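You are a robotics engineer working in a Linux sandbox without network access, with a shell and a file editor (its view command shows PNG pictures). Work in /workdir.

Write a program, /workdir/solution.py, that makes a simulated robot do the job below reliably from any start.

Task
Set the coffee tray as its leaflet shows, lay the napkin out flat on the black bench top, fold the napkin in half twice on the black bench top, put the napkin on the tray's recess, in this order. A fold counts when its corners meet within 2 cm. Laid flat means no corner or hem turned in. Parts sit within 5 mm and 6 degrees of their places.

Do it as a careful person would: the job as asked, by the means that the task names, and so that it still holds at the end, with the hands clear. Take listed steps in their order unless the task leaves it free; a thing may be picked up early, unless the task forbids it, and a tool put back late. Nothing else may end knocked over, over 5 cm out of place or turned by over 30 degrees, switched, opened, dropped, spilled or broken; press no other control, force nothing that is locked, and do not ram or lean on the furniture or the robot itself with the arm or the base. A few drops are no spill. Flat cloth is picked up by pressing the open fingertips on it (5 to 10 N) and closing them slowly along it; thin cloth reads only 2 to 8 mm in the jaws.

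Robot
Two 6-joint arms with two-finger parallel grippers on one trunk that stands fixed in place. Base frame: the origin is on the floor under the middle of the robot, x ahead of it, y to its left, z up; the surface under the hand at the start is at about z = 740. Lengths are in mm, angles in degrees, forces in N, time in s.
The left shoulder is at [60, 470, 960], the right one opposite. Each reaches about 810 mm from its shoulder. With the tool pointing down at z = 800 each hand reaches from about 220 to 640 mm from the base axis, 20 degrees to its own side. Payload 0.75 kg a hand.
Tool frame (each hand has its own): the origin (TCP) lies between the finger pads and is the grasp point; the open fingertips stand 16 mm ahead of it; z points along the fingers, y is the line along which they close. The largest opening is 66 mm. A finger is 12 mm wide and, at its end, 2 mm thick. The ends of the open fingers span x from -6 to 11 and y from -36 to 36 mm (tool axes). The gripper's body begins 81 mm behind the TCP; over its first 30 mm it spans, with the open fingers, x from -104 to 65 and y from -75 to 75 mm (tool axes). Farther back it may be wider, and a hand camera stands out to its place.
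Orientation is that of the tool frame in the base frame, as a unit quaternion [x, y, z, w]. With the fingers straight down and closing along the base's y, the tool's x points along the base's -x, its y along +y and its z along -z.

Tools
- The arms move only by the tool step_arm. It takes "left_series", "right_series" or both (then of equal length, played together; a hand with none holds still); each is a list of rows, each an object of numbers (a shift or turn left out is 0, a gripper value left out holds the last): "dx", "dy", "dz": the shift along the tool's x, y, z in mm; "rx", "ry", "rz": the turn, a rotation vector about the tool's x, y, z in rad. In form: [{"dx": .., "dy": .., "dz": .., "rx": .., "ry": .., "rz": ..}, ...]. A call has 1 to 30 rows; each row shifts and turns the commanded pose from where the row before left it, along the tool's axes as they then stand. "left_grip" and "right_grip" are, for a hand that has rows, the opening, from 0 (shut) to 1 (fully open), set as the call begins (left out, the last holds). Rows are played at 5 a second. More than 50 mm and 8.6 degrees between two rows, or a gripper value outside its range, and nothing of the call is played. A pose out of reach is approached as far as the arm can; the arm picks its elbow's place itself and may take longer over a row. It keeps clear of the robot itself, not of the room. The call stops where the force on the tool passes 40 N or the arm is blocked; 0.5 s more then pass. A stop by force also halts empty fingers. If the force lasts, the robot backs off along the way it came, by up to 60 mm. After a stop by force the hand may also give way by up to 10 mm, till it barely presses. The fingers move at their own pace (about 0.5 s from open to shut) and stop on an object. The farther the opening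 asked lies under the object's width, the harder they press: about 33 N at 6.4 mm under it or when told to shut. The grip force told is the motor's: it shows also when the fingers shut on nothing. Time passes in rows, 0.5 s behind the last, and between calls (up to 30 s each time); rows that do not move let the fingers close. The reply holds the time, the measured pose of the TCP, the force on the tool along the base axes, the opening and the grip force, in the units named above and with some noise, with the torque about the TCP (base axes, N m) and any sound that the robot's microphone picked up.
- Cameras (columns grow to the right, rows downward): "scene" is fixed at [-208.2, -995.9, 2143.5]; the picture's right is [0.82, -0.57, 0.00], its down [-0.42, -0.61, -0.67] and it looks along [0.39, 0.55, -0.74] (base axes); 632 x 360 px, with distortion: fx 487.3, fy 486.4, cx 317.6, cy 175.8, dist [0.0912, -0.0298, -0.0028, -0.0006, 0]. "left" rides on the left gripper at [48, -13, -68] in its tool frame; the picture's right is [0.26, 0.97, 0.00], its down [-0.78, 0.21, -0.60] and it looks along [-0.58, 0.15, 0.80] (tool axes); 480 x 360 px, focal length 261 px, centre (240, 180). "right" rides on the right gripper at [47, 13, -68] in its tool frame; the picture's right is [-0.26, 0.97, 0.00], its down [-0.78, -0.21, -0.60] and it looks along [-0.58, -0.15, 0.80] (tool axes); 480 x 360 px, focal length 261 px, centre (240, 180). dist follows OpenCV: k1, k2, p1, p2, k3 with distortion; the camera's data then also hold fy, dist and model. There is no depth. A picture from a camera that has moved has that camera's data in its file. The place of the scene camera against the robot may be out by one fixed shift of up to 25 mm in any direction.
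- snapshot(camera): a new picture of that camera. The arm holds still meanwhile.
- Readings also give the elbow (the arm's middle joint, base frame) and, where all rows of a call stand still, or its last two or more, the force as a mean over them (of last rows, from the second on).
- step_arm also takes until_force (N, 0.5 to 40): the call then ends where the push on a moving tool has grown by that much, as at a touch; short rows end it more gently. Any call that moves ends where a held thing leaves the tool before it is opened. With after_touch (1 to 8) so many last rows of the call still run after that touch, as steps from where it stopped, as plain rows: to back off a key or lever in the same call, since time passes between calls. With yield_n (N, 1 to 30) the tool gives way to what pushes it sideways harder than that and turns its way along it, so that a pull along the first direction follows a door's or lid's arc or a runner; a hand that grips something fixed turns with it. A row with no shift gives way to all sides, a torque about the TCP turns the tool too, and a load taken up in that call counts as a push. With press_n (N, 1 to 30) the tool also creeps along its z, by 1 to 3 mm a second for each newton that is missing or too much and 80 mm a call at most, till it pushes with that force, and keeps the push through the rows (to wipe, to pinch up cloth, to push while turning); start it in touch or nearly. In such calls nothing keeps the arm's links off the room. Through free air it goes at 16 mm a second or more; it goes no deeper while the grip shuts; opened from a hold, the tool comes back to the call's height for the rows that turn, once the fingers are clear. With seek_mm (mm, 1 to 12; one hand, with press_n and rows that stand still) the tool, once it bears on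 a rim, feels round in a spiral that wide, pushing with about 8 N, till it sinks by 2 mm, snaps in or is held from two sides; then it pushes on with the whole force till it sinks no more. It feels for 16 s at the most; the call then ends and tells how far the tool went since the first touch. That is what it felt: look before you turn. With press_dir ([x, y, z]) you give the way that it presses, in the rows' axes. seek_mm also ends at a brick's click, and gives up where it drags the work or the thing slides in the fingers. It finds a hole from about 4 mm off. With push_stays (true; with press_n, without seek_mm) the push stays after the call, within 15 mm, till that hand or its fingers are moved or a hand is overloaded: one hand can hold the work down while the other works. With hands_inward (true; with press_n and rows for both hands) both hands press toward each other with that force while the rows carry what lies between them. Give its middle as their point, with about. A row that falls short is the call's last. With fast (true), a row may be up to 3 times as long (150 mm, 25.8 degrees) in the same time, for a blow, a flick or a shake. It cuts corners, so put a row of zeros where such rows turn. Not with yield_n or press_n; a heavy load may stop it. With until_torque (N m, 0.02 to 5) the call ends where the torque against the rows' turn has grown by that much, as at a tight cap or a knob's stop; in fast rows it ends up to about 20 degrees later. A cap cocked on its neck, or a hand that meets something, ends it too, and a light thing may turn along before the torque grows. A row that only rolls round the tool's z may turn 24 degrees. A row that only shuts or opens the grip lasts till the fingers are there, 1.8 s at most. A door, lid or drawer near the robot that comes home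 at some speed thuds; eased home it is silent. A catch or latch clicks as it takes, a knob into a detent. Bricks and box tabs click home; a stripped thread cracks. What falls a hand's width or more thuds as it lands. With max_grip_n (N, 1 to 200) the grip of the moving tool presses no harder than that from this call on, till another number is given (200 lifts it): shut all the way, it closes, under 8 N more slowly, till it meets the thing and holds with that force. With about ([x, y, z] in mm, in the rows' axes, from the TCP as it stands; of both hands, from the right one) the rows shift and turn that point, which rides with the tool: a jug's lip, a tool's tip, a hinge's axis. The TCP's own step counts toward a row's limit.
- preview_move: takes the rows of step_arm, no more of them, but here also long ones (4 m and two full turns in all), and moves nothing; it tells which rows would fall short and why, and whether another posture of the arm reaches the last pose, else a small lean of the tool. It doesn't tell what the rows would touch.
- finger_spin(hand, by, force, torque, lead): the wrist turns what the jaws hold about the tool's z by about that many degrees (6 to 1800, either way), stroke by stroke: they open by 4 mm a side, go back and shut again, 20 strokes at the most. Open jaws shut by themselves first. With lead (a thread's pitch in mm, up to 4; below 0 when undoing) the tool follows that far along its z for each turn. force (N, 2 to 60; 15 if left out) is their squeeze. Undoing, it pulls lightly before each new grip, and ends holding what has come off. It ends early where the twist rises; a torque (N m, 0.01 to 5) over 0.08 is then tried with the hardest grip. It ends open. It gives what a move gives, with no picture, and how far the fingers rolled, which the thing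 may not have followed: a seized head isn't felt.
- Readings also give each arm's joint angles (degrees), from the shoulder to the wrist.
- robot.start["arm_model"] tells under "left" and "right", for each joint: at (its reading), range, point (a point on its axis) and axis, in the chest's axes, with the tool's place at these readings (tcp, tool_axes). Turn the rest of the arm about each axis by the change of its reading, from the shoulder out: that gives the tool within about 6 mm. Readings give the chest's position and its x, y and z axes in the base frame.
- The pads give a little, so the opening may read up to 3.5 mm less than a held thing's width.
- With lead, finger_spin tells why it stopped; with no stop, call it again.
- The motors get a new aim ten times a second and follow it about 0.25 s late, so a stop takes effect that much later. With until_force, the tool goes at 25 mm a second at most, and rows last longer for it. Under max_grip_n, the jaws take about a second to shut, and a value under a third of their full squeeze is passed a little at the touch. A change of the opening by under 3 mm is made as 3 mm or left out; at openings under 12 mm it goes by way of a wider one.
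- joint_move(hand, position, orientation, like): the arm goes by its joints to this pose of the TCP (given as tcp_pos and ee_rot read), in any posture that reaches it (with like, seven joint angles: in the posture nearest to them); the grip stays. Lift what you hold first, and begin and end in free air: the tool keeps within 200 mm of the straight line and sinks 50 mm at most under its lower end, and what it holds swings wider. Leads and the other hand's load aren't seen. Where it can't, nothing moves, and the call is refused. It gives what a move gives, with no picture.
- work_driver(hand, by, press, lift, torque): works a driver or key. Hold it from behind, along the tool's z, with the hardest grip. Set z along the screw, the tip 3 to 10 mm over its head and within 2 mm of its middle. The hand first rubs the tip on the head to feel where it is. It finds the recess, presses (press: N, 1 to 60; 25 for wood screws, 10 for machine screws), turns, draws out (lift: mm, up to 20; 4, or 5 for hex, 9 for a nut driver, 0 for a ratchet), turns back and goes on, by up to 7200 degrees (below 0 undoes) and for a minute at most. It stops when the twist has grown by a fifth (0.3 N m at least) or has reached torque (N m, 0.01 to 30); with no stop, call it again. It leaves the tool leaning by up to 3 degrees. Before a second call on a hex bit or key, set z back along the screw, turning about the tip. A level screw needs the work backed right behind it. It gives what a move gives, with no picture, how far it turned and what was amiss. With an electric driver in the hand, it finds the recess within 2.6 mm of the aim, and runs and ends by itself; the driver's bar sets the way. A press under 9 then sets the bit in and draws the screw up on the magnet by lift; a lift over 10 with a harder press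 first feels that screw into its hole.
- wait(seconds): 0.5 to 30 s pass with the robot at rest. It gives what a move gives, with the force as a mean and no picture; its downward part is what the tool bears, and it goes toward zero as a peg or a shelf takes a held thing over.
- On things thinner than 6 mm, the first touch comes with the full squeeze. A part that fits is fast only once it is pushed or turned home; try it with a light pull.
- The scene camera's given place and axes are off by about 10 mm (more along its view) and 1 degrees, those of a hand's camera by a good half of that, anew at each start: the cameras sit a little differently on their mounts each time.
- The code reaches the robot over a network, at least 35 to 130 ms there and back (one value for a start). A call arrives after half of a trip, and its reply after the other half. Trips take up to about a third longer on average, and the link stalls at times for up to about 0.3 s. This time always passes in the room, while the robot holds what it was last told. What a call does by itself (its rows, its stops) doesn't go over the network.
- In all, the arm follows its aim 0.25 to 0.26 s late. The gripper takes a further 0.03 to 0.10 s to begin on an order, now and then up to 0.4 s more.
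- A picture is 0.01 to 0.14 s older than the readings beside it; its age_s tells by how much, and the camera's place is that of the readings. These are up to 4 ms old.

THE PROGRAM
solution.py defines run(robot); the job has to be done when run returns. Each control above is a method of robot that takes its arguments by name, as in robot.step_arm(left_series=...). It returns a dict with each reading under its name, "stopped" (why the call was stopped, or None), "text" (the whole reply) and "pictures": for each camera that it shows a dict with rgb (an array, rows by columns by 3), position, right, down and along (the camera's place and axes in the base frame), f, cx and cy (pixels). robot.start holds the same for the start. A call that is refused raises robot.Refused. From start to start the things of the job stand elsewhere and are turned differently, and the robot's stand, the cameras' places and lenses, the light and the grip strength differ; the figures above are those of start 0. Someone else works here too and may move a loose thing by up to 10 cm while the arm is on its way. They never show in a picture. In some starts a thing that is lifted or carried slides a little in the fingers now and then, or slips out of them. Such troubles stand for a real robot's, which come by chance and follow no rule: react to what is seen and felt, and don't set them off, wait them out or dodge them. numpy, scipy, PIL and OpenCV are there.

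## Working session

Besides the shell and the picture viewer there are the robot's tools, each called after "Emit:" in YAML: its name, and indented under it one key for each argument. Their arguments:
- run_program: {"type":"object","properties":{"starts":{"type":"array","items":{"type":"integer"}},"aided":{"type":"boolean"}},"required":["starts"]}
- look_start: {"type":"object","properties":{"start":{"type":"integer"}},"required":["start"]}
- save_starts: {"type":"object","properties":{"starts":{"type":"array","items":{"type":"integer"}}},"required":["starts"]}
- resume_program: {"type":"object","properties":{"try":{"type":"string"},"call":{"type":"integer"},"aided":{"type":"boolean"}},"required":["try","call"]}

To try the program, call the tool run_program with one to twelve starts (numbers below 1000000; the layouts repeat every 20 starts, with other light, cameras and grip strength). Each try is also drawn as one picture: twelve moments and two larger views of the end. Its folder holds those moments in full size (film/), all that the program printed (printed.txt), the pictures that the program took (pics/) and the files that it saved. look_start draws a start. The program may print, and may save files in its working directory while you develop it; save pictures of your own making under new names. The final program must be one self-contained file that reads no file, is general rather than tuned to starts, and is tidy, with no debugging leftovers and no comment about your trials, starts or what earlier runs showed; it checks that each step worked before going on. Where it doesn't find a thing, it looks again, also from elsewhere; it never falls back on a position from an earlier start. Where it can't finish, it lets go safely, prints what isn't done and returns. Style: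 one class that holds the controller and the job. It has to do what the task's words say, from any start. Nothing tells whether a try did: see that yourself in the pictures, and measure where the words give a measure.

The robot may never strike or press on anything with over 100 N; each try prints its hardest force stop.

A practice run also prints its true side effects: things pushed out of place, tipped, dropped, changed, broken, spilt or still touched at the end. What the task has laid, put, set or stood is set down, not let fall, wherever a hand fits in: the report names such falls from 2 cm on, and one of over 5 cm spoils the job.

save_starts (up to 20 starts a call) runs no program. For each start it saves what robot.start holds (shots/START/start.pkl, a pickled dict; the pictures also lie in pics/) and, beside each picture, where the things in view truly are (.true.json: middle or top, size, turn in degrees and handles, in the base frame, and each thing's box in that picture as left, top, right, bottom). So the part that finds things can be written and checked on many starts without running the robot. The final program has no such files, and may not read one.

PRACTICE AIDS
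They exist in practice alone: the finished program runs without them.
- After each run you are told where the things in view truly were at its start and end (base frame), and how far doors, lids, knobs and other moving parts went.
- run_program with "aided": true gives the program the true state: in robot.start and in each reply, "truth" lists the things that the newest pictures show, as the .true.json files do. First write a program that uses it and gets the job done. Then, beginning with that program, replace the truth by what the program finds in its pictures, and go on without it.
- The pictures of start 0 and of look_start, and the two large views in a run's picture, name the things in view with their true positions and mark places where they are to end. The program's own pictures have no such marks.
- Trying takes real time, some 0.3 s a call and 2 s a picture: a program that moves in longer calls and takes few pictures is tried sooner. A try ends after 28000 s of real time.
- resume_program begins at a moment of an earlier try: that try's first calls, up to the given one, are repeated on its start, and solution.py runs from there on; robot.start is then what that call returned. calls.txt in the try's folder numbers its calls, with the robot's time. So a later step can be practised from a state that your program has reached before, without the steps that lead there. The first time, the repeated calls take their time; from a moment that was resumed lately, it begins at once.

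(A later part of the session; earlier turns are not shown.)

```bash
cd /workdir; cat src/00_head.py src/05_helpers.py src/10_arm.py
```

```text
"""Sets the coffee tray, then spreads the napkin, folds it twice and lays it in the tray's recess.

Lengths are in mm and angles in degrees.  Poses are (position, rotation matrix) in the base frame.
The tray doubles as a calibration target: every picture of it refines a model of each arm's errors.
"""
import itertools
from types import SimpleNamespace as Record

import cv2
import numpy as np
from scipy import ndimage
from scipy.spatial.transform import Rotation

UP = np.array([0.0, 0.0, 1.0])
SIDE = {"left": -1, "right": 1}
OTHER = {"left": "right", "right": "left"}

# Arm: link lengths, joint limits kept a little inside the true ones, and the joints' softness.
UPPER_ARM, ELBOW_OFFSET, FOREARM, HAND = 300.0, 60.0, 300.0, 200.0
JOINT_LOW = np.array([-100.0, -60.0, 27.0, -150.0, 12.0, -168.0])
JOINT_HIGH = np.array([100.0, 70.5, 160.0, 150.0, 120.0, 168.0])
COMPLIANCE = np.array([1.0, 0.19, 0.21, 3.0, 1.2, 3.0])  # degrees per N m
STAND_X = 256.0  # how near a low gripper's body may come to the robot's stand
FREE_FORCE = 2.0  # the upward force that friction makes a hand read on its way down

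# Gripper, in the tool frame; a finger's y counts outward from half the opening.
OPENING = 66.0
GRIP = 20.0  # squeeze on the parts, N
TIP = np.array([2.5, 0.0, 16.5])
FINGER_SECTIONS = ((17.0, -2.0, 8.0, 0.0, 2.5), (-36.0, -24.0, 27.0, 4.0, 26.0), (-70.0, -22.0, 22.0, 4.0, 27.0))
BODY_BOXES = (((-23, -76, -99), (21, 76, -75)), ((15, -26, -96), (68, 26, -66)), ((-118, -23, -138), (-20, 23, -95)),
              ((-40, -32, -230), (32, 32, -95)))

# Spread of the arm errors: joint offsets, base shift, base lean, camera shift, camera turn.
ERROR_SPREAD = np.array([0.7, 0.7, 1.0, 2.5, 2.0, 2.0, 5, 5, 3, 0.35, 0.35, 5, 5, 5, 0.8, 0.8, 0.8])
ERRORS = {"left": np.arange(17), "right": np.arange(17, 34)}
TRAY_POSE = np.arange(34, 37)

# Tray, in its own frame: u points from the recess to the seats, v to the left.
BENCH_Z, RECESS_Z, PLATE_Z, RIM_Z = 740.0, 748.0, 755.0, 758.0
TRAY_HALF = np.array([172.0, 115.0])
PLATE_U, RECESS_U = 26.0, -69.0
SEATS = {"glass": (132.5, 72.8, 21.1), "dish": (132.5, 0.0, 25.6), "pumpkin": (132.5, -72.8, 23.1),
         "pot": (61.7, 72.8, 25.4), "jug": (61.7, 0.0, 19.6), "saucer": (61.7, -72.8, 27.4)}

# The parts in the leaflet's order.
#   rim: height, then the radii of the edges seen there; bulge: half height of a rounded body; skirt: a disc's thickness
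#   hue: log(R/G), log(G/B) and log brightness against the bench; patch: the radii between which that colour shows
#   grip: width, fingertips' height and pad depth of the hold; lug: reach and radius of a handle or spout
#   on: the part that carries it; foot: the height of its foot when set; yaw and period: its turn when set
PARTS = {name: Record(**{"bulge": 0.0, "skirt": 0.0, "lug": None, "on": None, "foot": RECESS_Z, "yaw": None, "period": 360.0, **spec})
         for name, spec in dict(
    glass=dict(radius=23.0, height=72.0, rim=(72.0, 21.3, 23.1), hue=(0.0, 0.0, 0.1), patch=(0, 20), grip=(45, 51, 9)),
    dish=dict(radius=24.5, height=12.0, rim=(11.5, 22.0, 24.8), hue=(0.23, 0.8, 0.4), patch=(0, 22), grip=(49, 5.5, 3)),
    candle=dict(radius=19.0, height=22.0, rim=(22.0, 19.1), hue=(0.02, 0.08, 1.1), patch=(0, 18), grip=(38, 11, 5),
                on="dish", foot=752.0),
    pumpkin=dict(radius=25.5, height=46.0, rim=(19.0, 25.0), hue=(0.55, 0.85, 0.45), patch=(6, 22), grip=(49, 13, 6),
                 bulge=21.0, yaw=0.0, period=36.0),
    pot=dict(radius=25.0, height=38.0, rim=(38.0, 22.0, 24.8), hue=(0.42, 0.1, 0.2), patch=(22.5, 25), grip=(49, 19, 9)),
    lid=dict(radius=26.0, height=26.0, rim=(12.0, 26.0), hue=(0.15, 0.24, 0.65), patch=(0, 24), grip=(17, 16, 4),
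             skirt=4.0, on="pot", foot=779.0),
    jug=dict(radius=20.5, height=52.0, rim=(52.0, 15.0, 18.3), hue=(0.02, 0.08, 1.0), patch=(15, 18), grip=(36.5, 36, 12),
             lug=(18.0, 6.0), yaw=90.0),
    saucer=dict(radius=29.0, height=16.0, rim=(16.0, 29.1), hue=(0.02, 0.08, 1.0), patch=(0, 28), grip=(57, 9, 4)),
    cup=dict(radius=26.5, height=50.0, rim=(50.0, 23.8, 26.7), hue=(-0.22, 0.14, 0.2), patch=(24, 26.5), grip=(53, 31, 9),
             lug=(35.0, 9.0), yaw=-90.0, on="saucer", foot=753.0),
).items()}

HEADINGS, TILTS = np.arange(-180.0, 180.0, 6.0), np.arange(-42.0, 52.0, 3.0)  # the holds that are tried

# The bench in the frame of the tray as first seen: where parts may stand and where the napkin has room (each as near
# right and far left corner), the wall, the two leaning leaflets (foot, end, side) and the next table's things.
PARTS_AREA = np.array([[-215.0, -312.0], [350.0, 115.0]])
BENCH_FREE = np.array([[-205.0, 117.0], [222.0, 500.0]])
WALL_U = 378.0
LEAFLETS = ((218.0, 90.0, 1), (170.0, -308.0, -1))
CLUTTER_V, CLUTTER_Z = -335.0, 772.0

NAPKIN = 290.0  # side

def turn(axis, degrees):
    """Rotation matrix about the x, y or z axis."""
    c, s = np.cos(np.radians(degrees)), np.sin(np.radians(degrees))
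    if axis == "x":
        return np.array([[1, 0, 0], [0, c, -s], [0, s, c]])
    if axis == "y":
        return np.array([[c, 0, s], [0, 1, 0], [-s, 0, c]])
    return np.array([[c, -s, 0], [s, c, 0], [0, 0, 1]])


def spin(vector):
    """Rotation matrix of a rotation vector in degrees."""
    return cv2.Rodrigues(np.radians(np.asarray(vector, float)))[0]


def spin_vector(matrix):
    return np.degrees(Rotation.from_matrix(matrix).as_rotvec())


def tool_axes(heading, tilt=0.0):
    """Tool orientation whose camera looks toward `heading`; a positive tilt leans the fingers that way."""
    return turn("z", heading) @ turn("y", 180.0 - tilt)


def wrap(degrees, period=360.0):
    return (degrees + period / 2) % period - period / 2


def bearing(vector):
    return np.degrees(np.arctan2(vector[1], vector[0]))


def direction(degrees):
    """Level unit vector (or vectors) at the given bearing."""
    a = np.radians(degrees)
    return np.stack([np.cos(a), np.sin(a), np.zeros_like(a)], -1)


def length(vectors):
    return np.linalg.norm(vectors, axis=-1)


def unit(vectors):
    return vectors / np.maximum(length(vectors), 1e-9)[..., None]


def at_height(point, z):
    return np.array([point[0], point[1], z], float)


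def at_height_all(points, z):
    return points * [1, 1, 0] + z * UP


def box_corners(low, high):
    return np.array(np.meshgrid(*zip(low, high), indexing="ij"), float).reshape(3, -1).T


def sample(image, pixels, outside=0.0):
    """Bilinear samples of an image at an array of (column, row) positions."""
    flat = np.clip(pixels, -1e4, 1e4).reshape(-1, pixels.shape[-2], 2).astype(np.float32)
    values = cv2.remap(image, flat, None, cv2.INTER_LINEAR, borderValue=(outside,) * 4)
    return values.reshape(pixels.shape[:-1] + image.shape[2:])


class CoffeeTrayJob:
    """Controller of the two arms, and the job that it does."""

    class Trouble(Exception):
        """A step that cannot be finished."""

    def __init__(self, robot):
        self.robot = robot
        self.reading, self.gap, self.command, self.mount = {}, {}, {}, {}
        self.note(robot.start)
        for hand in SIDE:
            position, axes = self.command[hand] = self.reading[hand]
            eye, eye_axes = self.given_pose(robot.start["pictures"][hand])
            self.mount[hand] = axes.T @ (eye - position), axes.T @ eye_axes
        self.estimate = np.zeros(37)
        self.sightings = []
        self.trace = [] #DEV
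        self.covariance = np.eye(34) #DEV
        self.parts, self.heading, self.skins = {}, {}, {}
        self.done = []
        self.friction = {hand: np.zeros((2, 6)) for hand in SIDE}
        self.adrift = set()

    # ---------------------------------------------------------------- kinematics

    @staticmethod
    def shoulder(hand):
        return np.array([60.0, -470.0 * SIDE[hand], 960.0])

    def forward(self, hand, q):
        """Tool pose of the ideal arm."""
        side = SIDE[hand]
        axes = turn("z", side * q[0]) @ turn("y", q[1])
        position = self.shoulder(hand) + axes @ [ELBOW_OFFSET, 0.0, UPPER_ARM]
        axes = axes @ turn("y", q[2])
        position = position + FOREARM * axes[:, 2]
        axes = axes @ turn("z", side * q[3]) @ turn("y", q[4]) @ turn("z", side * q[5])
        return position + HAND * axes[:, 2], axes

    def inverse(self, hand, position, axes):
        """Joint angles of the ideal arm, elbow up; a pose out of reach gives the stretched arm."""
        side, upper = SIDE[hand], np.hypot(ELBOW_OFFSET, UPPER_ARM)
        wrist = position - HAND * axes[:, 2] - self.shoulder(hand)
        bend = np.arccos(np.clip((wrist @ wrist - upper ** 2 - FOREARM ** 2) / (2 * upper * FOREARM), -1, 1))
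        crook = np.arctan2(ELBOW_OFFSET, UPPER_ARM)
        lean = np.arctan2(np.hypot(*wrist[:2]), wrist[2])
        lean -= np.arctan2(FOREARM * np.sin(bend), upper + FOREARM * np.cos(bend))
        swing = np.arctan2(wrist[1], wrist[0])
        m = (turn("z", np.degrees(swing)) @ turn("y", np.degrees(lean + bend))).T @ axes
        return np.degrees([side * swing, lean - crook, bend + crook, side * np.arctan2(m[1, 2], m[0, 2]),
                           np.arccos(np.clip(m[2, 2], -1, 1)), side * np.arctan2(m[2, 1], -m[2, 0])])

    def true_pose(self, hand, q, errors=None):
        """Where the tool really is when the joints read q."""
        errors = self.estimate[ERRORS[hand]] if errors is None else errors
        position, axes = self.forward(hand, q + errors[:6])
        lean, base = spin([errors[9], errors[10], 0.0]), self.shoulder(hand)
        return base + errors[6:9] + lean @ (position - base), lean @ axes

    def joints_for(self, hand, position, axes):
        """The joint readings at which the tool really has this pose."""
        errors = self.estimate[ERRORS[hand]]
        lean, base = spin([errors[9], errors[10], 0.0]), self.shoulder(hand)
        return self.inverse(hand, base + lean.T @ (position - base - errors[6:9]), lean.T @ axes) - errors[:6]

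    def reaches(self, hand, position, axes, margin=0.0):
        """Whether the joints allow this pose, with the gripper clear of the robot's stand."""
        q = self.joints_for(hand, position, axes)
        x, _, z = self.forward(hand, q)[0] - 100 * axes[:, 2]
        clear = z > 1000 or x > STAND_X - 0.45 * max(z - 857, 0)
        return bool(clear and np.all(q > JOINT_LOW + margin) and np.all(q < JOINT_HIGH - margin))

    def joints(self, hand):
        return self.inverse(hand, *self.reading[hand])

    def pose(self, hand):
        return self.true_pose(hand, self.joints(hand))

    def camera_on_tool(self, hand, errors=None):
        errors = self.estimate[ERRORS[hand]] if errors is None else errors
        return self.mount[hand][0] + errors[11:14], spin(errors[14:17]) @ self.mount[hand][1]

    # ---------------------------------------------------------------- motion

    def note(self, reply):
        for hand in SIDE:
            axes = Rotation.from_quat(reply[hand + "_ee_rot"]).as_matrix()
            self.reading[hand] = np.array(reply[hand + "_tcp_pos"], float), axes
            self.gap[hand] = reply[hand + "_finger_gap"]
        self.reply = reply

    def dead_band(self, hand, q):
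        """Middle and half width of the range in which a joint's command may lie off its angle at rest."""
        upper, fore, tool = np.sin(np.radians([q[1] + 11.3, q[1] + q[2], q[1] + q[2] + q[4]]))
        weight = 6.2 * upper + 3.6 * fore + 0.65 * tool + 0.12  # rough torque at the shoulder, N m
        low, high = self.friction[hand]
        half = np.array([0.1, 0.45 + 0.05 * weight, 0.3, 0.15, 0.2, 0.2])
        return (np.array([0.0, -0.1 - 0.15 * weight, -0.25, 0.0, 0.0, 0.0]) + (high + low) / 2,
                np.maximum(half + (high - low) / 2, 0.4 * half))

    def play(self, aims, gap=None, step=48.0, **options):
        """Sends each hand in `aims` through its commanded joint angles; tells whether no stop came."""
        rows, poses = {hand: [] for hand in aims}, {hand: [self.command[hand]] for hand in aims}
        for postures in zip(*aims.values()):
            moves = []
            for hand, q in zip(aims, postures):
                (position, axes), (goal, goal_axes) = poses[hand][-1], self.forward(hand, q)
                moves.append((goal - position, spin_vector(axes.T @ goal_axes)))
            count = int(max(max(1, np.ceil(length(a) / step), np.ceil(length(b) / 8.4)) for a, b in moves))
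            for hand, (shift, rotation) in zip(aims, moves):
                for _ in range(count):
                    position, axes = poses[hand][-1]
                    values = np.r_[axes.T @ shift, np.radians(rotation)] / count
                    rows[hand].append(dict(zip(("dx", "dy", "dz", "rx", "ry", "rz"), values.tolist())))
                    poses[hand].append((position + shift / count, axes @ spin(rotation / count)))
        if gap is not None:
            options.update({hand + "_grip": float(np.clip(gap / OPENING, 0, 1)) for hand in aims})
        for first in range(0, max(map(len, rows.values())), 30):
            series = {hand + "_series": rows[hand][first:first + 30] for hand in aims}
            self.note(self.robot.step_arm(**series, **options))
            if self.reply["stopped"] or any("out of reach" in key for key in self.reply):
                self.command.update({hand: self.reading[hand] for hand in aims})
                self.adrift.update(aims)
                self.log("STOPPED", self.reply["stopped"], [v for k, v in self.reply.items() if "out of reach" in k]) #DEV
                return False
            self.command.update({hand: poses[hand][:first + 31][-1] for hand in aims})
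        return True

    def give(self, hand, q, force):
        """Angles by which the soft joints must be led for the fingertips to exert this force."""
        poses = [self.forward(hand, q + 0.01 * e) for e in np.vstack([np.zeros(6), np.eye(6)])]
        tips = np.array([position + axes @ TIP for position, axes in poses])
        return COMPLIANCE * ((tips[1:] - tips[0]) @ force) / np.radians(0.01) / 1000

    def follow(self, paths, rest=0, **options):
        """Moves each hand through the joint angles of its path, leading each joint by its friction.

        `rest` more rows let the arm come to a stand, and the friction is learnt from where it does.
        """
        aims, ways = {hand: [] for hand in paths}, {}
        for hand, path in paths.items():
            if hand in self.adrift and self.tip(hand)[2] > RIM_Z + 60:
                self.synchronise(hand)
            first = before = self.joints(hand)
            middle, half = self.dead_band(hand, before)
            drag = np.clip((self.inverse(hand, *self.command[hand]) - before - middle) / half, -1, 1)
            for q in path + path[-1:] * rest:
                middle, half = self.dead_band(hand, q)
                drag = np.clip(drag + (q - before) / 0.12, -1, 1)
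                aims[hand].append(q + middle + half * drag)
                before = q
            ways[hand] = np.where((before - first) * drag > 1.0, np.trunc(drag), 0)
        if not self.play(aims, **options):
            return False
        for hand, way in ways.items():
            if rest and hand not in self.adrift and self.tip(hand)[2] > BENCH_Z + 10:
                short = np.clip(paths[hand][-1] - self.joints(hand), -0.6, 0.6)
                self.friction[hand] += 0.3 * short * np.array([way < 0, way > 0])
        return True

    def bear_down(self, hand, force, floor, tries=5):
        """Leads the fingertips down until they press with this force; `floor` is where they should touch."""
        felt = self.reply[hand + "_ft_force"][2] - FREE_FORCE
        for _ in range(tries):
            q, (position, axes) = self.joints(hand), self.pose(hand)
            air = np.clip(self.tip(hand)[2] - floor, 0, 8) if felt < 2.5 else 0.0
            lead = self.joints_for(hand, position - air * UP, axes) - q + self.give(hand, q, (felt - force) * UP)
            aim = self.inverse(hand, *self.command[hand]) + lead
            if not self.play({hand: [aim, aim, aim]}):
                return False
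            felt = self.reply.get(hand + "_mean force", self.reply[hand + "_ft_force"])[2] - FREE_FORCE
            if felt > force - 1.5:
                return True
        return False

    def straight(self, hand, start, goal, step):
        """Joint angles along the straight line between two tool poses."""
        rotation = spin_vector(start[1].T @ goal[1])
        count = int(max(1, np.ceil(length(goal[0] - start[0]) / step), np.ceil(length(rotation) / 7.0)))
        return [self.joints_for(hand, start[0] + (goal[0] - start[0]) * t, start[1] @ spin(rotation * t))
                for t in np.arange(1, count + 1) / count]

    def sweep(self, hand, start, goal, step=38.0):
        """Joint angles evenly spaced between two postures."""
        ways = [self.forward(hand, start + (goal - start) * t) for t in np.linspace(0, 1, 5)]
        travel = sum(length(b[0] - a[0]) for a, b in zip(ways, ways[1:]))
        turning = sum(length(spin_vector(a[1].T @ b[1])) for a, b in zip(ways, ways[1:]))
        count = int(max(1, np.ceil(travel / step), np.ceil(turning / 7.2)))
        return [start + (goal - start) * t for t in np.arange(1, count + 1) / count]

    def line_to(self, hand, position, axes=None, step=25.0, **options):
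        start = self.pose(hand)
        goal = np.asarray(position, float), start[1] if axes is None else axes
        return self.follow({hand: self.straight(hand, start, goal, step)}, **options)

    def swing_to(self, hand, position, axes, **options):
        """Takes an empty hand to a pose by its joints, arching over what stands in the way."""
        start, goal = self.joints(hand), self.joints_for(hand, np.asarray(position, float), axes)
        path = self.sweep(hand, start, goal)
        share = np.arange(1, len(path) + 1) / len(path)

        def room(q):
            pose = self.true_pose(hand, q)
            return min(self.clearance(*pose, OPENING), self.room_beside(hand, *pose))

        least = min(25.0, room(start) - 2, room(goal) - 2)
        for arch in range(0, 31, 5):
            raised = list(path - np.outer(np.sqrt(4 * share * (1 - share)), [0, arch, 0, 0, 0, 0]))
            if all(room(q) > least for q in raised):
                break
        if arch: self.log("arch", hand, arch, round(least)) #DEV
        return self.follow({hand: raised}, **options)

    def set_gap(self, hand, gap, **options):
        return self.play({hand: [self.inverse(hand, *self.command[hand])]}, gap=gap, **options)

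    def synchronise(self, hand):
        """Makes the commanded pose known, by commanding it outright where the arm stands."""
        q = self.joints(hand)
        position, axes = self.forward(hand, q + self.dead_band(hand, q)[0])
        try:
            self.note(self.robot.joint_move(hand=hand, position=position.tolist(), like=np.insert(q, 2, 0).tolist(),
                                            orientation=Rotation.from_matrix(axes).as_quat().tolist()))
            self.command[hand] = self.reading[hand] if self.reply["stopped"] else (position, axes)
            self.adrift.discard(hand)
        except self.robot.Refused:
            pass

    def settle(self, hand, position, axes, point=np.zeros(3), within=(0.8, 1.5, 1.0), tries=6):
        """Works a point of the tool onto its place against the joints' friction.

        `within` holds the level distance, the height and the angle that may remain.
        """
        scale, boldness, step = np.repeat(within, (2, 1, 3)), np.full(6, 0.7), np.zeros(6)

        def miss(q):
            now, now_axes = self.true_pose(hand, q)
            return np.r_[now + now_axes @ point - position - axes @ point, spin_vector(now_axes @ axes.T)] / scale

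        for attempt in range(tries + 1):
            q = self.joints(hand)
            left = miss(q)
            self.trace.append(left * scale) #DEV
            if max(length(left[:2]), abs(left[2]), length(left[3:])) < 1:
                return True
            slopes = np.array([miss(q + 0.01 * e) - left for e in np.eye(6)]).T / 0.01
            before, step = step, -np.linalg.solve(slopes.T @ slopes + np.diag([1, 8, 3, 1, 1, 1]), slopes.T @ left)
            boldness[step * before < -0.01] *= 0.6
            aim = self.inverse(hand, *self.command[hand])
            middle, half = self.dead_band(hand, q)
            slack = np.maximum(half - np.sign(step) * (aim - q - middle), 0) * (np.abs(step) > 0.25 * half)
            if attempt == tries or not self.play({hand: [aim + step + boldness * np.sign(step) * slack] * 4}):
                return False

    def park(self, hand):
        position = np.array([270.0, -440.0 * SIDE[hand], 1020.0])
        if length(self.pose(hand)[0] - position) > 40:
            self.swing_to(hand, position, tool_axes(0))

    def use(self, hand):
        """Gives one hand the whole bench."""
        self.park(OTHER[hand])
```

```bash
cd /workdir; cat src/50_napkin.py src/60_cloth.py src/65_spread.py
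```

```text
    # ---------------------------------------------------------------- seeing the napkin

    def on_bench(self, u, v, height=0.0):
        """A point over the bench, counted from the near right corner of its free part."""
        return self.on_tray([BENCH_FREE[0, 0] + u, BENCH_FREE[0, 1] + v, BENCH_Z + height], self.bench)

    def napkin_view(self, view):
        """Takes the other hand and all that stands on the tray out of a picture's mask."""
        view.free = self.tray_free(view)
        other = OTHER[view.camera]
        position, axes = self.pose(other)
        for piece in self.finger_pieces(self.gap[other]) + [box_corners(*box) for box in BODY_BOXES]:
            self.blank(view, view.free, position + piece @ axes.T)
        return view

    def napkin_outline(self, views, reach_over=90.0, pitch=1.0):
        """Where the napkin covers the bench: its outline, running anticlockwise, and which of it is in sight."""
        grid = self.on_tray(self.level_grid(BENCH_FREE[0] - [40, reach_over], BENCH_FREE[1] + [0, 40], BENCH_Z + 1, pitch), self.bench)
        orange = np.full(grid.shape[:2], np.inf)
        self.mosaic = np.zeros(grid.shape) #DEV
        for view in views:
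            beside = np.ones_like(view.free)
            self.blank(view, beside, self.on_tray(box_corners([*-TRAY_HALF, BENCH_Z], [*TRAY_HALF, RIM_Z])))
            seen, beside = (self.from_above(view, mask, grid) > 0.99 for mask in (view.free, beside))
            tint = self.from_above(view, np.log((view.rgb[..., 0] + 8) / (view.rgb[..., 1] + 8)), grid)
            if (seen & beside).any():
                bench = np.clip(np.percentile(tint[seen & beside], 15) + 0.02, -0.15, 0.1) + 0.28 * ~beside
                self.mosaic = np.where((seen & (tint - bench < orange + 0.1))[..., None], self.from_above(view, view.rgb, grid), self.mosaic) #DEV
                orange = np.where(seen, np.minimum(orange, tint - bench), orange)
        seen = np.isfinite(orange)
        cloth = ndimage.binary_opening(seen & (orange > 0.22), iterations=1)
        contours = cv2.findContours(cloth.astype(np.uint8), cv2.RETR_EXTERNAL, cv2.CHAIN_APPROX_NONE)[0]
        contour = max(contours, key=cv2.contourArea, default=None)
        self.picture = np.dstack([cloth, seen, np.clip(np.where(seen, orange, 0), 0, 1)]) * 255.0, grid #DEV
        if contour is None or cv2.contourArea(contour) * pitch ** 2 < 300:
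            return None
        columns, rows = contour[:, 0].T
        points = ndimage.gaussian_filter1d(grid[rows, columns], 1.5, axis=0, mode="wrap")
        sighted = ndimage.binary_erosion(seen, iterations=3)[rows, columns]
        run = np.r_[0.0, np.cumsum(length(np.roll(points, -1, 0) - points))]
        even = np.arange(0, run[-1], 1.0)
        points = np.stack([np.interp(even, run[:-1], column) for column in points.T], 1)
        sighted = np.interp(even, run[:-1], sighted) > 0.99
        area = np.cross(points, np.roll(points, -1, 0))[:, 2].sum() / 2
        order = slice(None, None, 1 if area > 0 else -1)
        return Record(points=points[order], sighted=sighted[order], area=abs(area))

    @staticmethod
    def napkin_corners(outline, reach=45):
        """The outline's corners, each with its tip, angle, inward direction and the straight runs beside it."""
        points, count = outline.points, len(outline.points)
        before, after = (unit(np.roll(points, k, 0) - points) for k in (20, -20))
        bend = np.degrees(np.arctan2(np.cross(after, before)[:, 2], np.sum(before * after, 1))) % 360
        corners = []
        for index in np.flatnonzero((bend == ndimage.minimum_filter1d(bend, 31, mode="wrap")) & (bend < 140)):
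            if not outline.sighted[(index + np.arange(-25, 26)) % count].all():
                continue
            sides, runs = [], []
            for way in (1, -1):
                side = points[(index + way * np.arange(5, min(300, count // 2))) % count]
                near = side[:reach - 5]
                along = np.linalg.svd(near - near.mean(0), full_matrices=False)[2][0]
                along *= np.sign(along @ (near[-1] - near[0]))
                astray = length(np.cross(side - near.mean(0), along)) > 4.0 + 0.07 * np.arange(len(side))
                sides.append((near.mean(0), along))
                runs.append(5 + int(astray.argmax() if astray.any() else len(side)))
            (a, along_a), (b, along_b) = sides
            angle = np.degrees(np.arccos(np.clip(along_a @ along_b, -1, 1)))
            meet = a + along_a * np.cross(b - a, along_b)[2] / max(np.cross(along_a, along_b)[2], 0.1)
            tip = meet if length(meet - points[index]) < 6 else points[index]
            corners.append(Record(tip=at_height(tip, BENCH_Z), angle=angle, inward=unit(along_a + along_b), runs=runs,
                                  sides=(along_a, along_b), blunt=length(meet - points[index]), index=index))
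        return corners

    # ---------------------------------------------------------------- handling cloth

    def tip(self, hand):
        position, axes = self.pose(hand)
        return position + axes @ TIP

    def leaning(self, hand, tip, heading):
        """Tool pose with the fingertips at or near `tip`, leaning no more than the arm's reach asks for."""
        outward = bearing(tip - self.shoulder(hand))
        steepest = min(45.0 + 0.5 * max(tip[2] - BENCH_Z, 0), 95.0)
        roll = np.clip(outward - heading, -162, 162)
        for short in np.arange(0.0, 300.0, 4.0):
            near = tip - short * direction(outward)
            for lean in sorted(np.arange(-40.0, steepest), key=abs) if short == 0 else np.arange(steepest, 20, -4):
                axes = tool_axes(outward, lean) @ turn("z", roll)
                q = self.joints_for(hand, near - axes @ TIP, axes)
                if q[1] < JOINT_HIGH[1] - 3 and 32 < q[2] < 150 and 16 < q[4] < 112:
                    return near - axes @ TIP, axes
        return tip - axes @ TIP, axes

    def carry(self, ways, step=30.0, **options):
        """Leads the fingertips of one hand or both along waypoints, each given as (point, heading)."""
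        marks = {hand: np.array([np.r_[self.tip(hand), self.heading[hand]]] + [np.r_[p, h] for p, h in way])
                 for hand, way in ways.items()}
        moves = np.array([np.diff(m, axis=0) for m in marks.values()])
        counts = np.maximum(length(moves[..., :3]) / step, np.abs(moves[..., 3]) / 7.0).max(0)
        times = np.concatenate([k + np.arange(1, n + 1) / n for k, n in enumerate(np.ceil(counts + 1e-6))])
        paths = {}
        for hand, m in marks.items():
            samples = np.stack([np.interp(times, np.arange(len(m)), column) for column in m.T], 1)
            first = self.pose(hand)[1]
            rest = spin_vector(self.leaning(hand, m[0, :3], m[0, 3])[1].T @ first)
            paths[hand] = []
            for t, row in zip(times, samples):
                position, axes = self.leaning(hand, row[:3], row[3])
                tip, axes = position + axes @ TIP, axes @ spin(rest * max(0.0, 1 - t))
                paths[hand].append(self.joints_for(hand, tip - axes @ TIP, axes))
            self.heading[hand] = m[-1, 3]
        return self.follow(paths, **options)

    def lead(self, ways, step=20.0, **options):
        """Leads one hand or both in step through waypoints, each given as (fingertips' place, tool orientation)."""
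        paths, now = {hand: [] for hand in ways}, {hand: (self.tip(hand), self.pose(hand)[1]) for hand in ways}
        for marks in zip(*ways.values()):
            moves = {hand: (tip - now[hand][0], spin_vector(axes @ now[hand][1].T)) for hand, (tip, axes) in zip(ways, marks)}
            count = int(max(max(length(shift) / step, length(rotation) / 5) for shift, rotation in moves.values())) + 1
            for (hand, (shift, rotation)), k in itertools.product(moves.items(), np.arange(1, count + 1) / count):
                axes = spin(k * rotation) @ now[hand][1]
                paths[hand].append(self.joints_for(hand, now[hand][0] + k * shift - axes @ TIP, axes))
            now = dict(zip(ways, marks))
        return self.follow(paths, **options)

    def pinch_pose(self, hand, point, heading):
        """Heading and tool orientation, with level jaws, that reach a point on the bench; near the given heading."""
        outward = bearing(point - self.shoulder(hand))
        best = None
        for change in range(-90, 91, 6):
            way = outward + wrap(heading + change - outward)
            for tilt in sorted(range(-45, 46, 3), key=abs):
                axes = tool_axes(way, tilt)
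                if all(self.reaches(hand, point + [0, 0, z] - axes @ TIP, axes, 3) for z in (0, 30)):
                    cost = abs(tilt) + 0.5 * abs(change)
                    if best is not None and cost >= best[0]:
                        break
                    if self.clearance(point - axes @ TIP, axes, 46) > 5 and self.room_beside(hand, point - axes @ TIP, axes) > 25:
                        best = cost, way, axes
        return best and best[1:]

    def hover(self, hand, point, axes, gap, height=12.0):
        """Brings the fingertips down to just over a point on the bench."""
        at = point - axes @ TIP
        if length((self.tip(hand) - point)[:2]) > 60 or length(spin_vector(self.pose(hand)[1].T @ axes)) > 25:
            self.swing_to(hand, at + 50 * UP - 30 * axes[:, 2], axes, gap=gap)
        self.line_to(hand, at + (height + 14) * UP, axes, gap=gap)
        self.line_to(hand, at + (height + 1) * UP, axes, step=8, rest=2)
        self.settle(hand, at + height * UP, axes, TIP, within=(2.0, max(1.0, height / 3), 1.0), tries=4)

    def touch_down(self, hand, point, axes, gap, force):
        """Presses the fingertips on a point of the cloth."""
        self.hover(hand, point, axes, gap)
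        self.line_to(hand, point + 3 * UP - axes @ TIP, axes, step=5)
        return self.bear_down(hand, force, point[2] + 2)

    def slide(self, hand, shift, force=0.0, step=10.0, **options):
        """Moves the fingertips level by `shift`, bearing down with the given force."""
        start = self.pose(hand)
        path = self.straight(hand, start, (start[0] + shift, start[1]), step)
        return self.follow({hand: [q + self.give(hand, q, -force * UP) for q in path]}, **options)

    def pinch(self, hand, point, heading, gap=36.0, press=6.0):
        """Presses the open fingertips on the cloth and closes them slowly; tells whether they hold it.

        The pleat that they raise runs along `heading`.
        """
        pose = self.pinch_pose(hand, point, heading)
        if pose is None:
            return False
        self.heading[hand], axes = pose
        self.touch_down(hand, point, axes, gap, press)
        say = lambda tag: self.log(tag, hand, self.gap[hand], self.tip(hand) - point, self.reply[hand + "_ft_force"], round(heading), round(self.heading[hand]), round(np.degrees(np.arccos(-axes[2, 2])))) #DEV
        say("press") #DEV
        self.set_gap(hand, 0, max_grip_n=7)
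        self.set_gap(hand, 0, max_grip_n=200)
        say("firm") #DEV
        return self.holds_cloth(hand)

    def holds_cloth(self, hand):
        return 0.7 < self.gap[hand] < 15

    def let_go(self, hand, gap=36.0):
        """Opens the fingers and draws them off the cloth."""
        self.set_gap(hand, gap)
        position, axes = self.pose(hand)
        self.line_to(hand, position + [0, 0, 50] - 30 * axes[:, 2])

    # ---------------------------------------------------------------- spreading the napkin

    def survey_napkin(self):
        """The napkin's outline, seen from high above by the left hand."""
        ways = sorted((-50, 25), key=lambda way: abs(wrap(way - self.heading.get("left", 0))))
        outline = self.napkin_outline([self.napkin_view(self.look_down("left", self.on_bench(215, 190), 470, way)) for way in ways])
        self.draw("survey", outline, self.napkin_corners(outline) if outline else []); self.tell("survey %.2f" % (outline.area / NAPKIN ** 2 if outline else 0)) #DEV
        return outline

    @staticmethod
    def corner_flaw(corner):
        """How unlike a true corner of the napkin a corner of its outline is."""
        return abs(corner.angle - 88) + 3 * corner.blunt + 0.5 * max(0, 60 - min(corner.runs))

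    def corners_seen(self, hand, place, distance=260):
        """Looks at a place and gives the corners of the napkin's outline in that picture."""
        target = place - 0.1 * distance * unit(at_height(place - self.shoulder(hand), 0))
        outline = self.napkin_outline([self.napkin_view(self.look_down(hand, target, distance))])
        corners = self.napkin_corners(outline) if outline else []
        self.draw("near", outline, corners, [place]) #DEV
        return corners

    @staticmethod
    def hold_point(corner, beside=0.0, deeper=0.0):
        """Where both fingers land on the cloth at a corner, or that far beside it along its right-hand hem."""
        depth = np.clip(23 / np.tan(np.radians(corner.angle / 2)), 26, 42) + deeper
        return corner.tip + depth * corner.inward + beside * corner.sides[0]

    def take_corner(self, hand, place, within=30.0, beside=0.0):
        """Looks for the napkin's corner at a place and pinches it."""
        for attempt in range(3):
            corners = [c for c in self.corners_seen(hand, place, 260 + 50 * attempt) if length(c.tip - place) < within]
            if corners:
                corner = min(corners, key=lambda c: length(c.tip - place))
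                place, point = corner.tip, self.hold_point(corner, beside, 4.0 * attempt)
                if self.pinch(hand, point, bearing(corner.inward), 36 + 4 * attempt, 6 + attempt):
                    return True
                self.let_go(hand)
        return False

    def trail_out(self):
        """Lifts the napkin with the left hand and lays it out at length, the held corner where the right hand reaches."""
        head, tail = self.on_bench(52, 62), self.on_bench(335, 275)
        along = unit(tail - head)
        way, start = bearing(along), self.tip("left")
        rise = [(start + 70 * UP, self.heading["left"]), (at_height(0.5 * (start + tail), BENCH_Z + 400), way)]
        stroke = [tail + 45 * along + 400 * UP, tail + 10 * along + 315 * UP, head + 30 * along + 12 * UP, head + 4 * UP]
        self.carry({"left": rise + [(point, way) for point in stroke]}, rest=1)
        self.tell("kite") #DEV
        held = self.holds_cloth("left")
        self.let_go("left")
        return head - 27 * along if held else None

    def lay_doubled(self, spacing=270.0):
        """Lays the napkin, hanging doubled between the hands, so that the corner next to the right hand's shows."""
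        self.carry({hand: [(self.tip(hand) + 80 * UP, self.heading[hand])] for hand in SIDE})
        places = ((self.on_bench(60, 60, 270), 70.0), (self.on_bench(-25, 55, 262), 88.0), (self.on_bench(35, 50, 205), 80.0),
                  (self.on_bench(165, 42, 14), 55.0))
        self.carry({"right": [(point, way) for point, way in places],
                    "left": [(point + spacing * direction(way), way - 180) for point, way in places]})
        self.tell("half") #DEV

    def spread_once(self, corner):
        """Works from any hold to two neighbouring corners, and lays the napkin down by these."""
        for _ in range(3):
            head = self.trail_out() if self.take_corner("left", corner.tip) else None
            outline = self.survey_napkin()
            if head is None or outline is None:
                return
            corner = max(self.napkin_corners(outline), key=lambda c: length(c.tip - head) - 0.3 * c.angle)
            if length(corner.tip - head) > 320:
                break
        else:
            return
        self.park("left")
        if not self.take_corner("right", head, 45) or not self.take_corner("left", corner.tip, beside=55):
            return
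        self.mark("diag") #DEV
        self.lay_doubled()
        self.let_go("left")
        if not self.holds_cloth("right"):
            return
        outline, held = self.survey_napkin(), at_height(self.tip("right"), BENCH_Z)
        corners = self.napkin_corners(outline) if outline else []
        self.mark("half") #DEV
        corners = [c for c in corners if abs(length(c.tip - held) - 265) < 50 and self.corner_flaw(c) < 50]
        if corners and self.take_corner("left", max(corners, key=lambda c: bearing(c.tip - held)).tip):
            self.mark("two") #DEV
            self.lay_flat()

    def lay_flat(self, spacing=240.0):
        """Lays the napkin, held by two neighbouring corners, toward the robot."""
        left, right = self.tip("left"), self.tip("right")
        line, across = unit(at_height(left - right, 0)), direction(90.0)
        stroke = [self.on_bench(u, 190, z) for u, z in ((365, 295), (325, 240), (85, 12), (50, 4))]
        middle = at_height(0.5 * (left + right), stroke[0][2] + 30)
        ways = {}
        for hand, side in SIDE.items():
            ways[hand] = [(middle - side * spacing / 2 * line, self.heading[hand])]
            ways[hand] += [(point - side * spacing / 2 * across, 45.0 * side) for point in stroke]
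        self.carry(ways, rest=1)
        self.tell("laid") #DEV
        for hand in SIDE:
            self.bear_down(hand, 3.0, BENCH_Z + 2)
            self.let_go(hand)

    @staticmethod
    def four_corners(outline):
        """The outline's outermost points along the diagonals of its square: near right first, then anticlockwise."""
        box = cv2.minAreaRect(outline.points[:, :2].astype(np.float32))
        ways = direction(wrap(box[2], 90) + np.array([225.0, 315.0, 45.0, 135.0]))
        return at_height_all(outline.points[(outline.points @ ways.T).argmax(0)], BENCH_Z)

    def drag(self, point, shift, skim=0.0):
        """Draws the napkin along by the left hand's shut fingertips, which first skim up to `point` over it."""
        way = unit(shift)
        heading = bearing(way) + (0 if way @ (point - self.shoulder("left")) > 0 else 180)
        poses = [self.pinch_pose("left", place, heading) for place in (point - skim * way, point + shift)]
        if None in poses:
            return False
        self.heading["left"], axes = max(poses, key=lambda pose: pose[1][2, 2])
        self.hover("left", point - skim * way, axes, 0, 4.0)
        self.line_to("left", point + 3 * UP - axes @ TIP, axes, step=10, rest=1)
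        self.bear_down("left", 4.0, BENCH_Z + 2)
        self.slide("left", shift, 4.0, rest=1)
        self.line_to("left", self.pose("left")[0] + 45 * UP)
        return True
```

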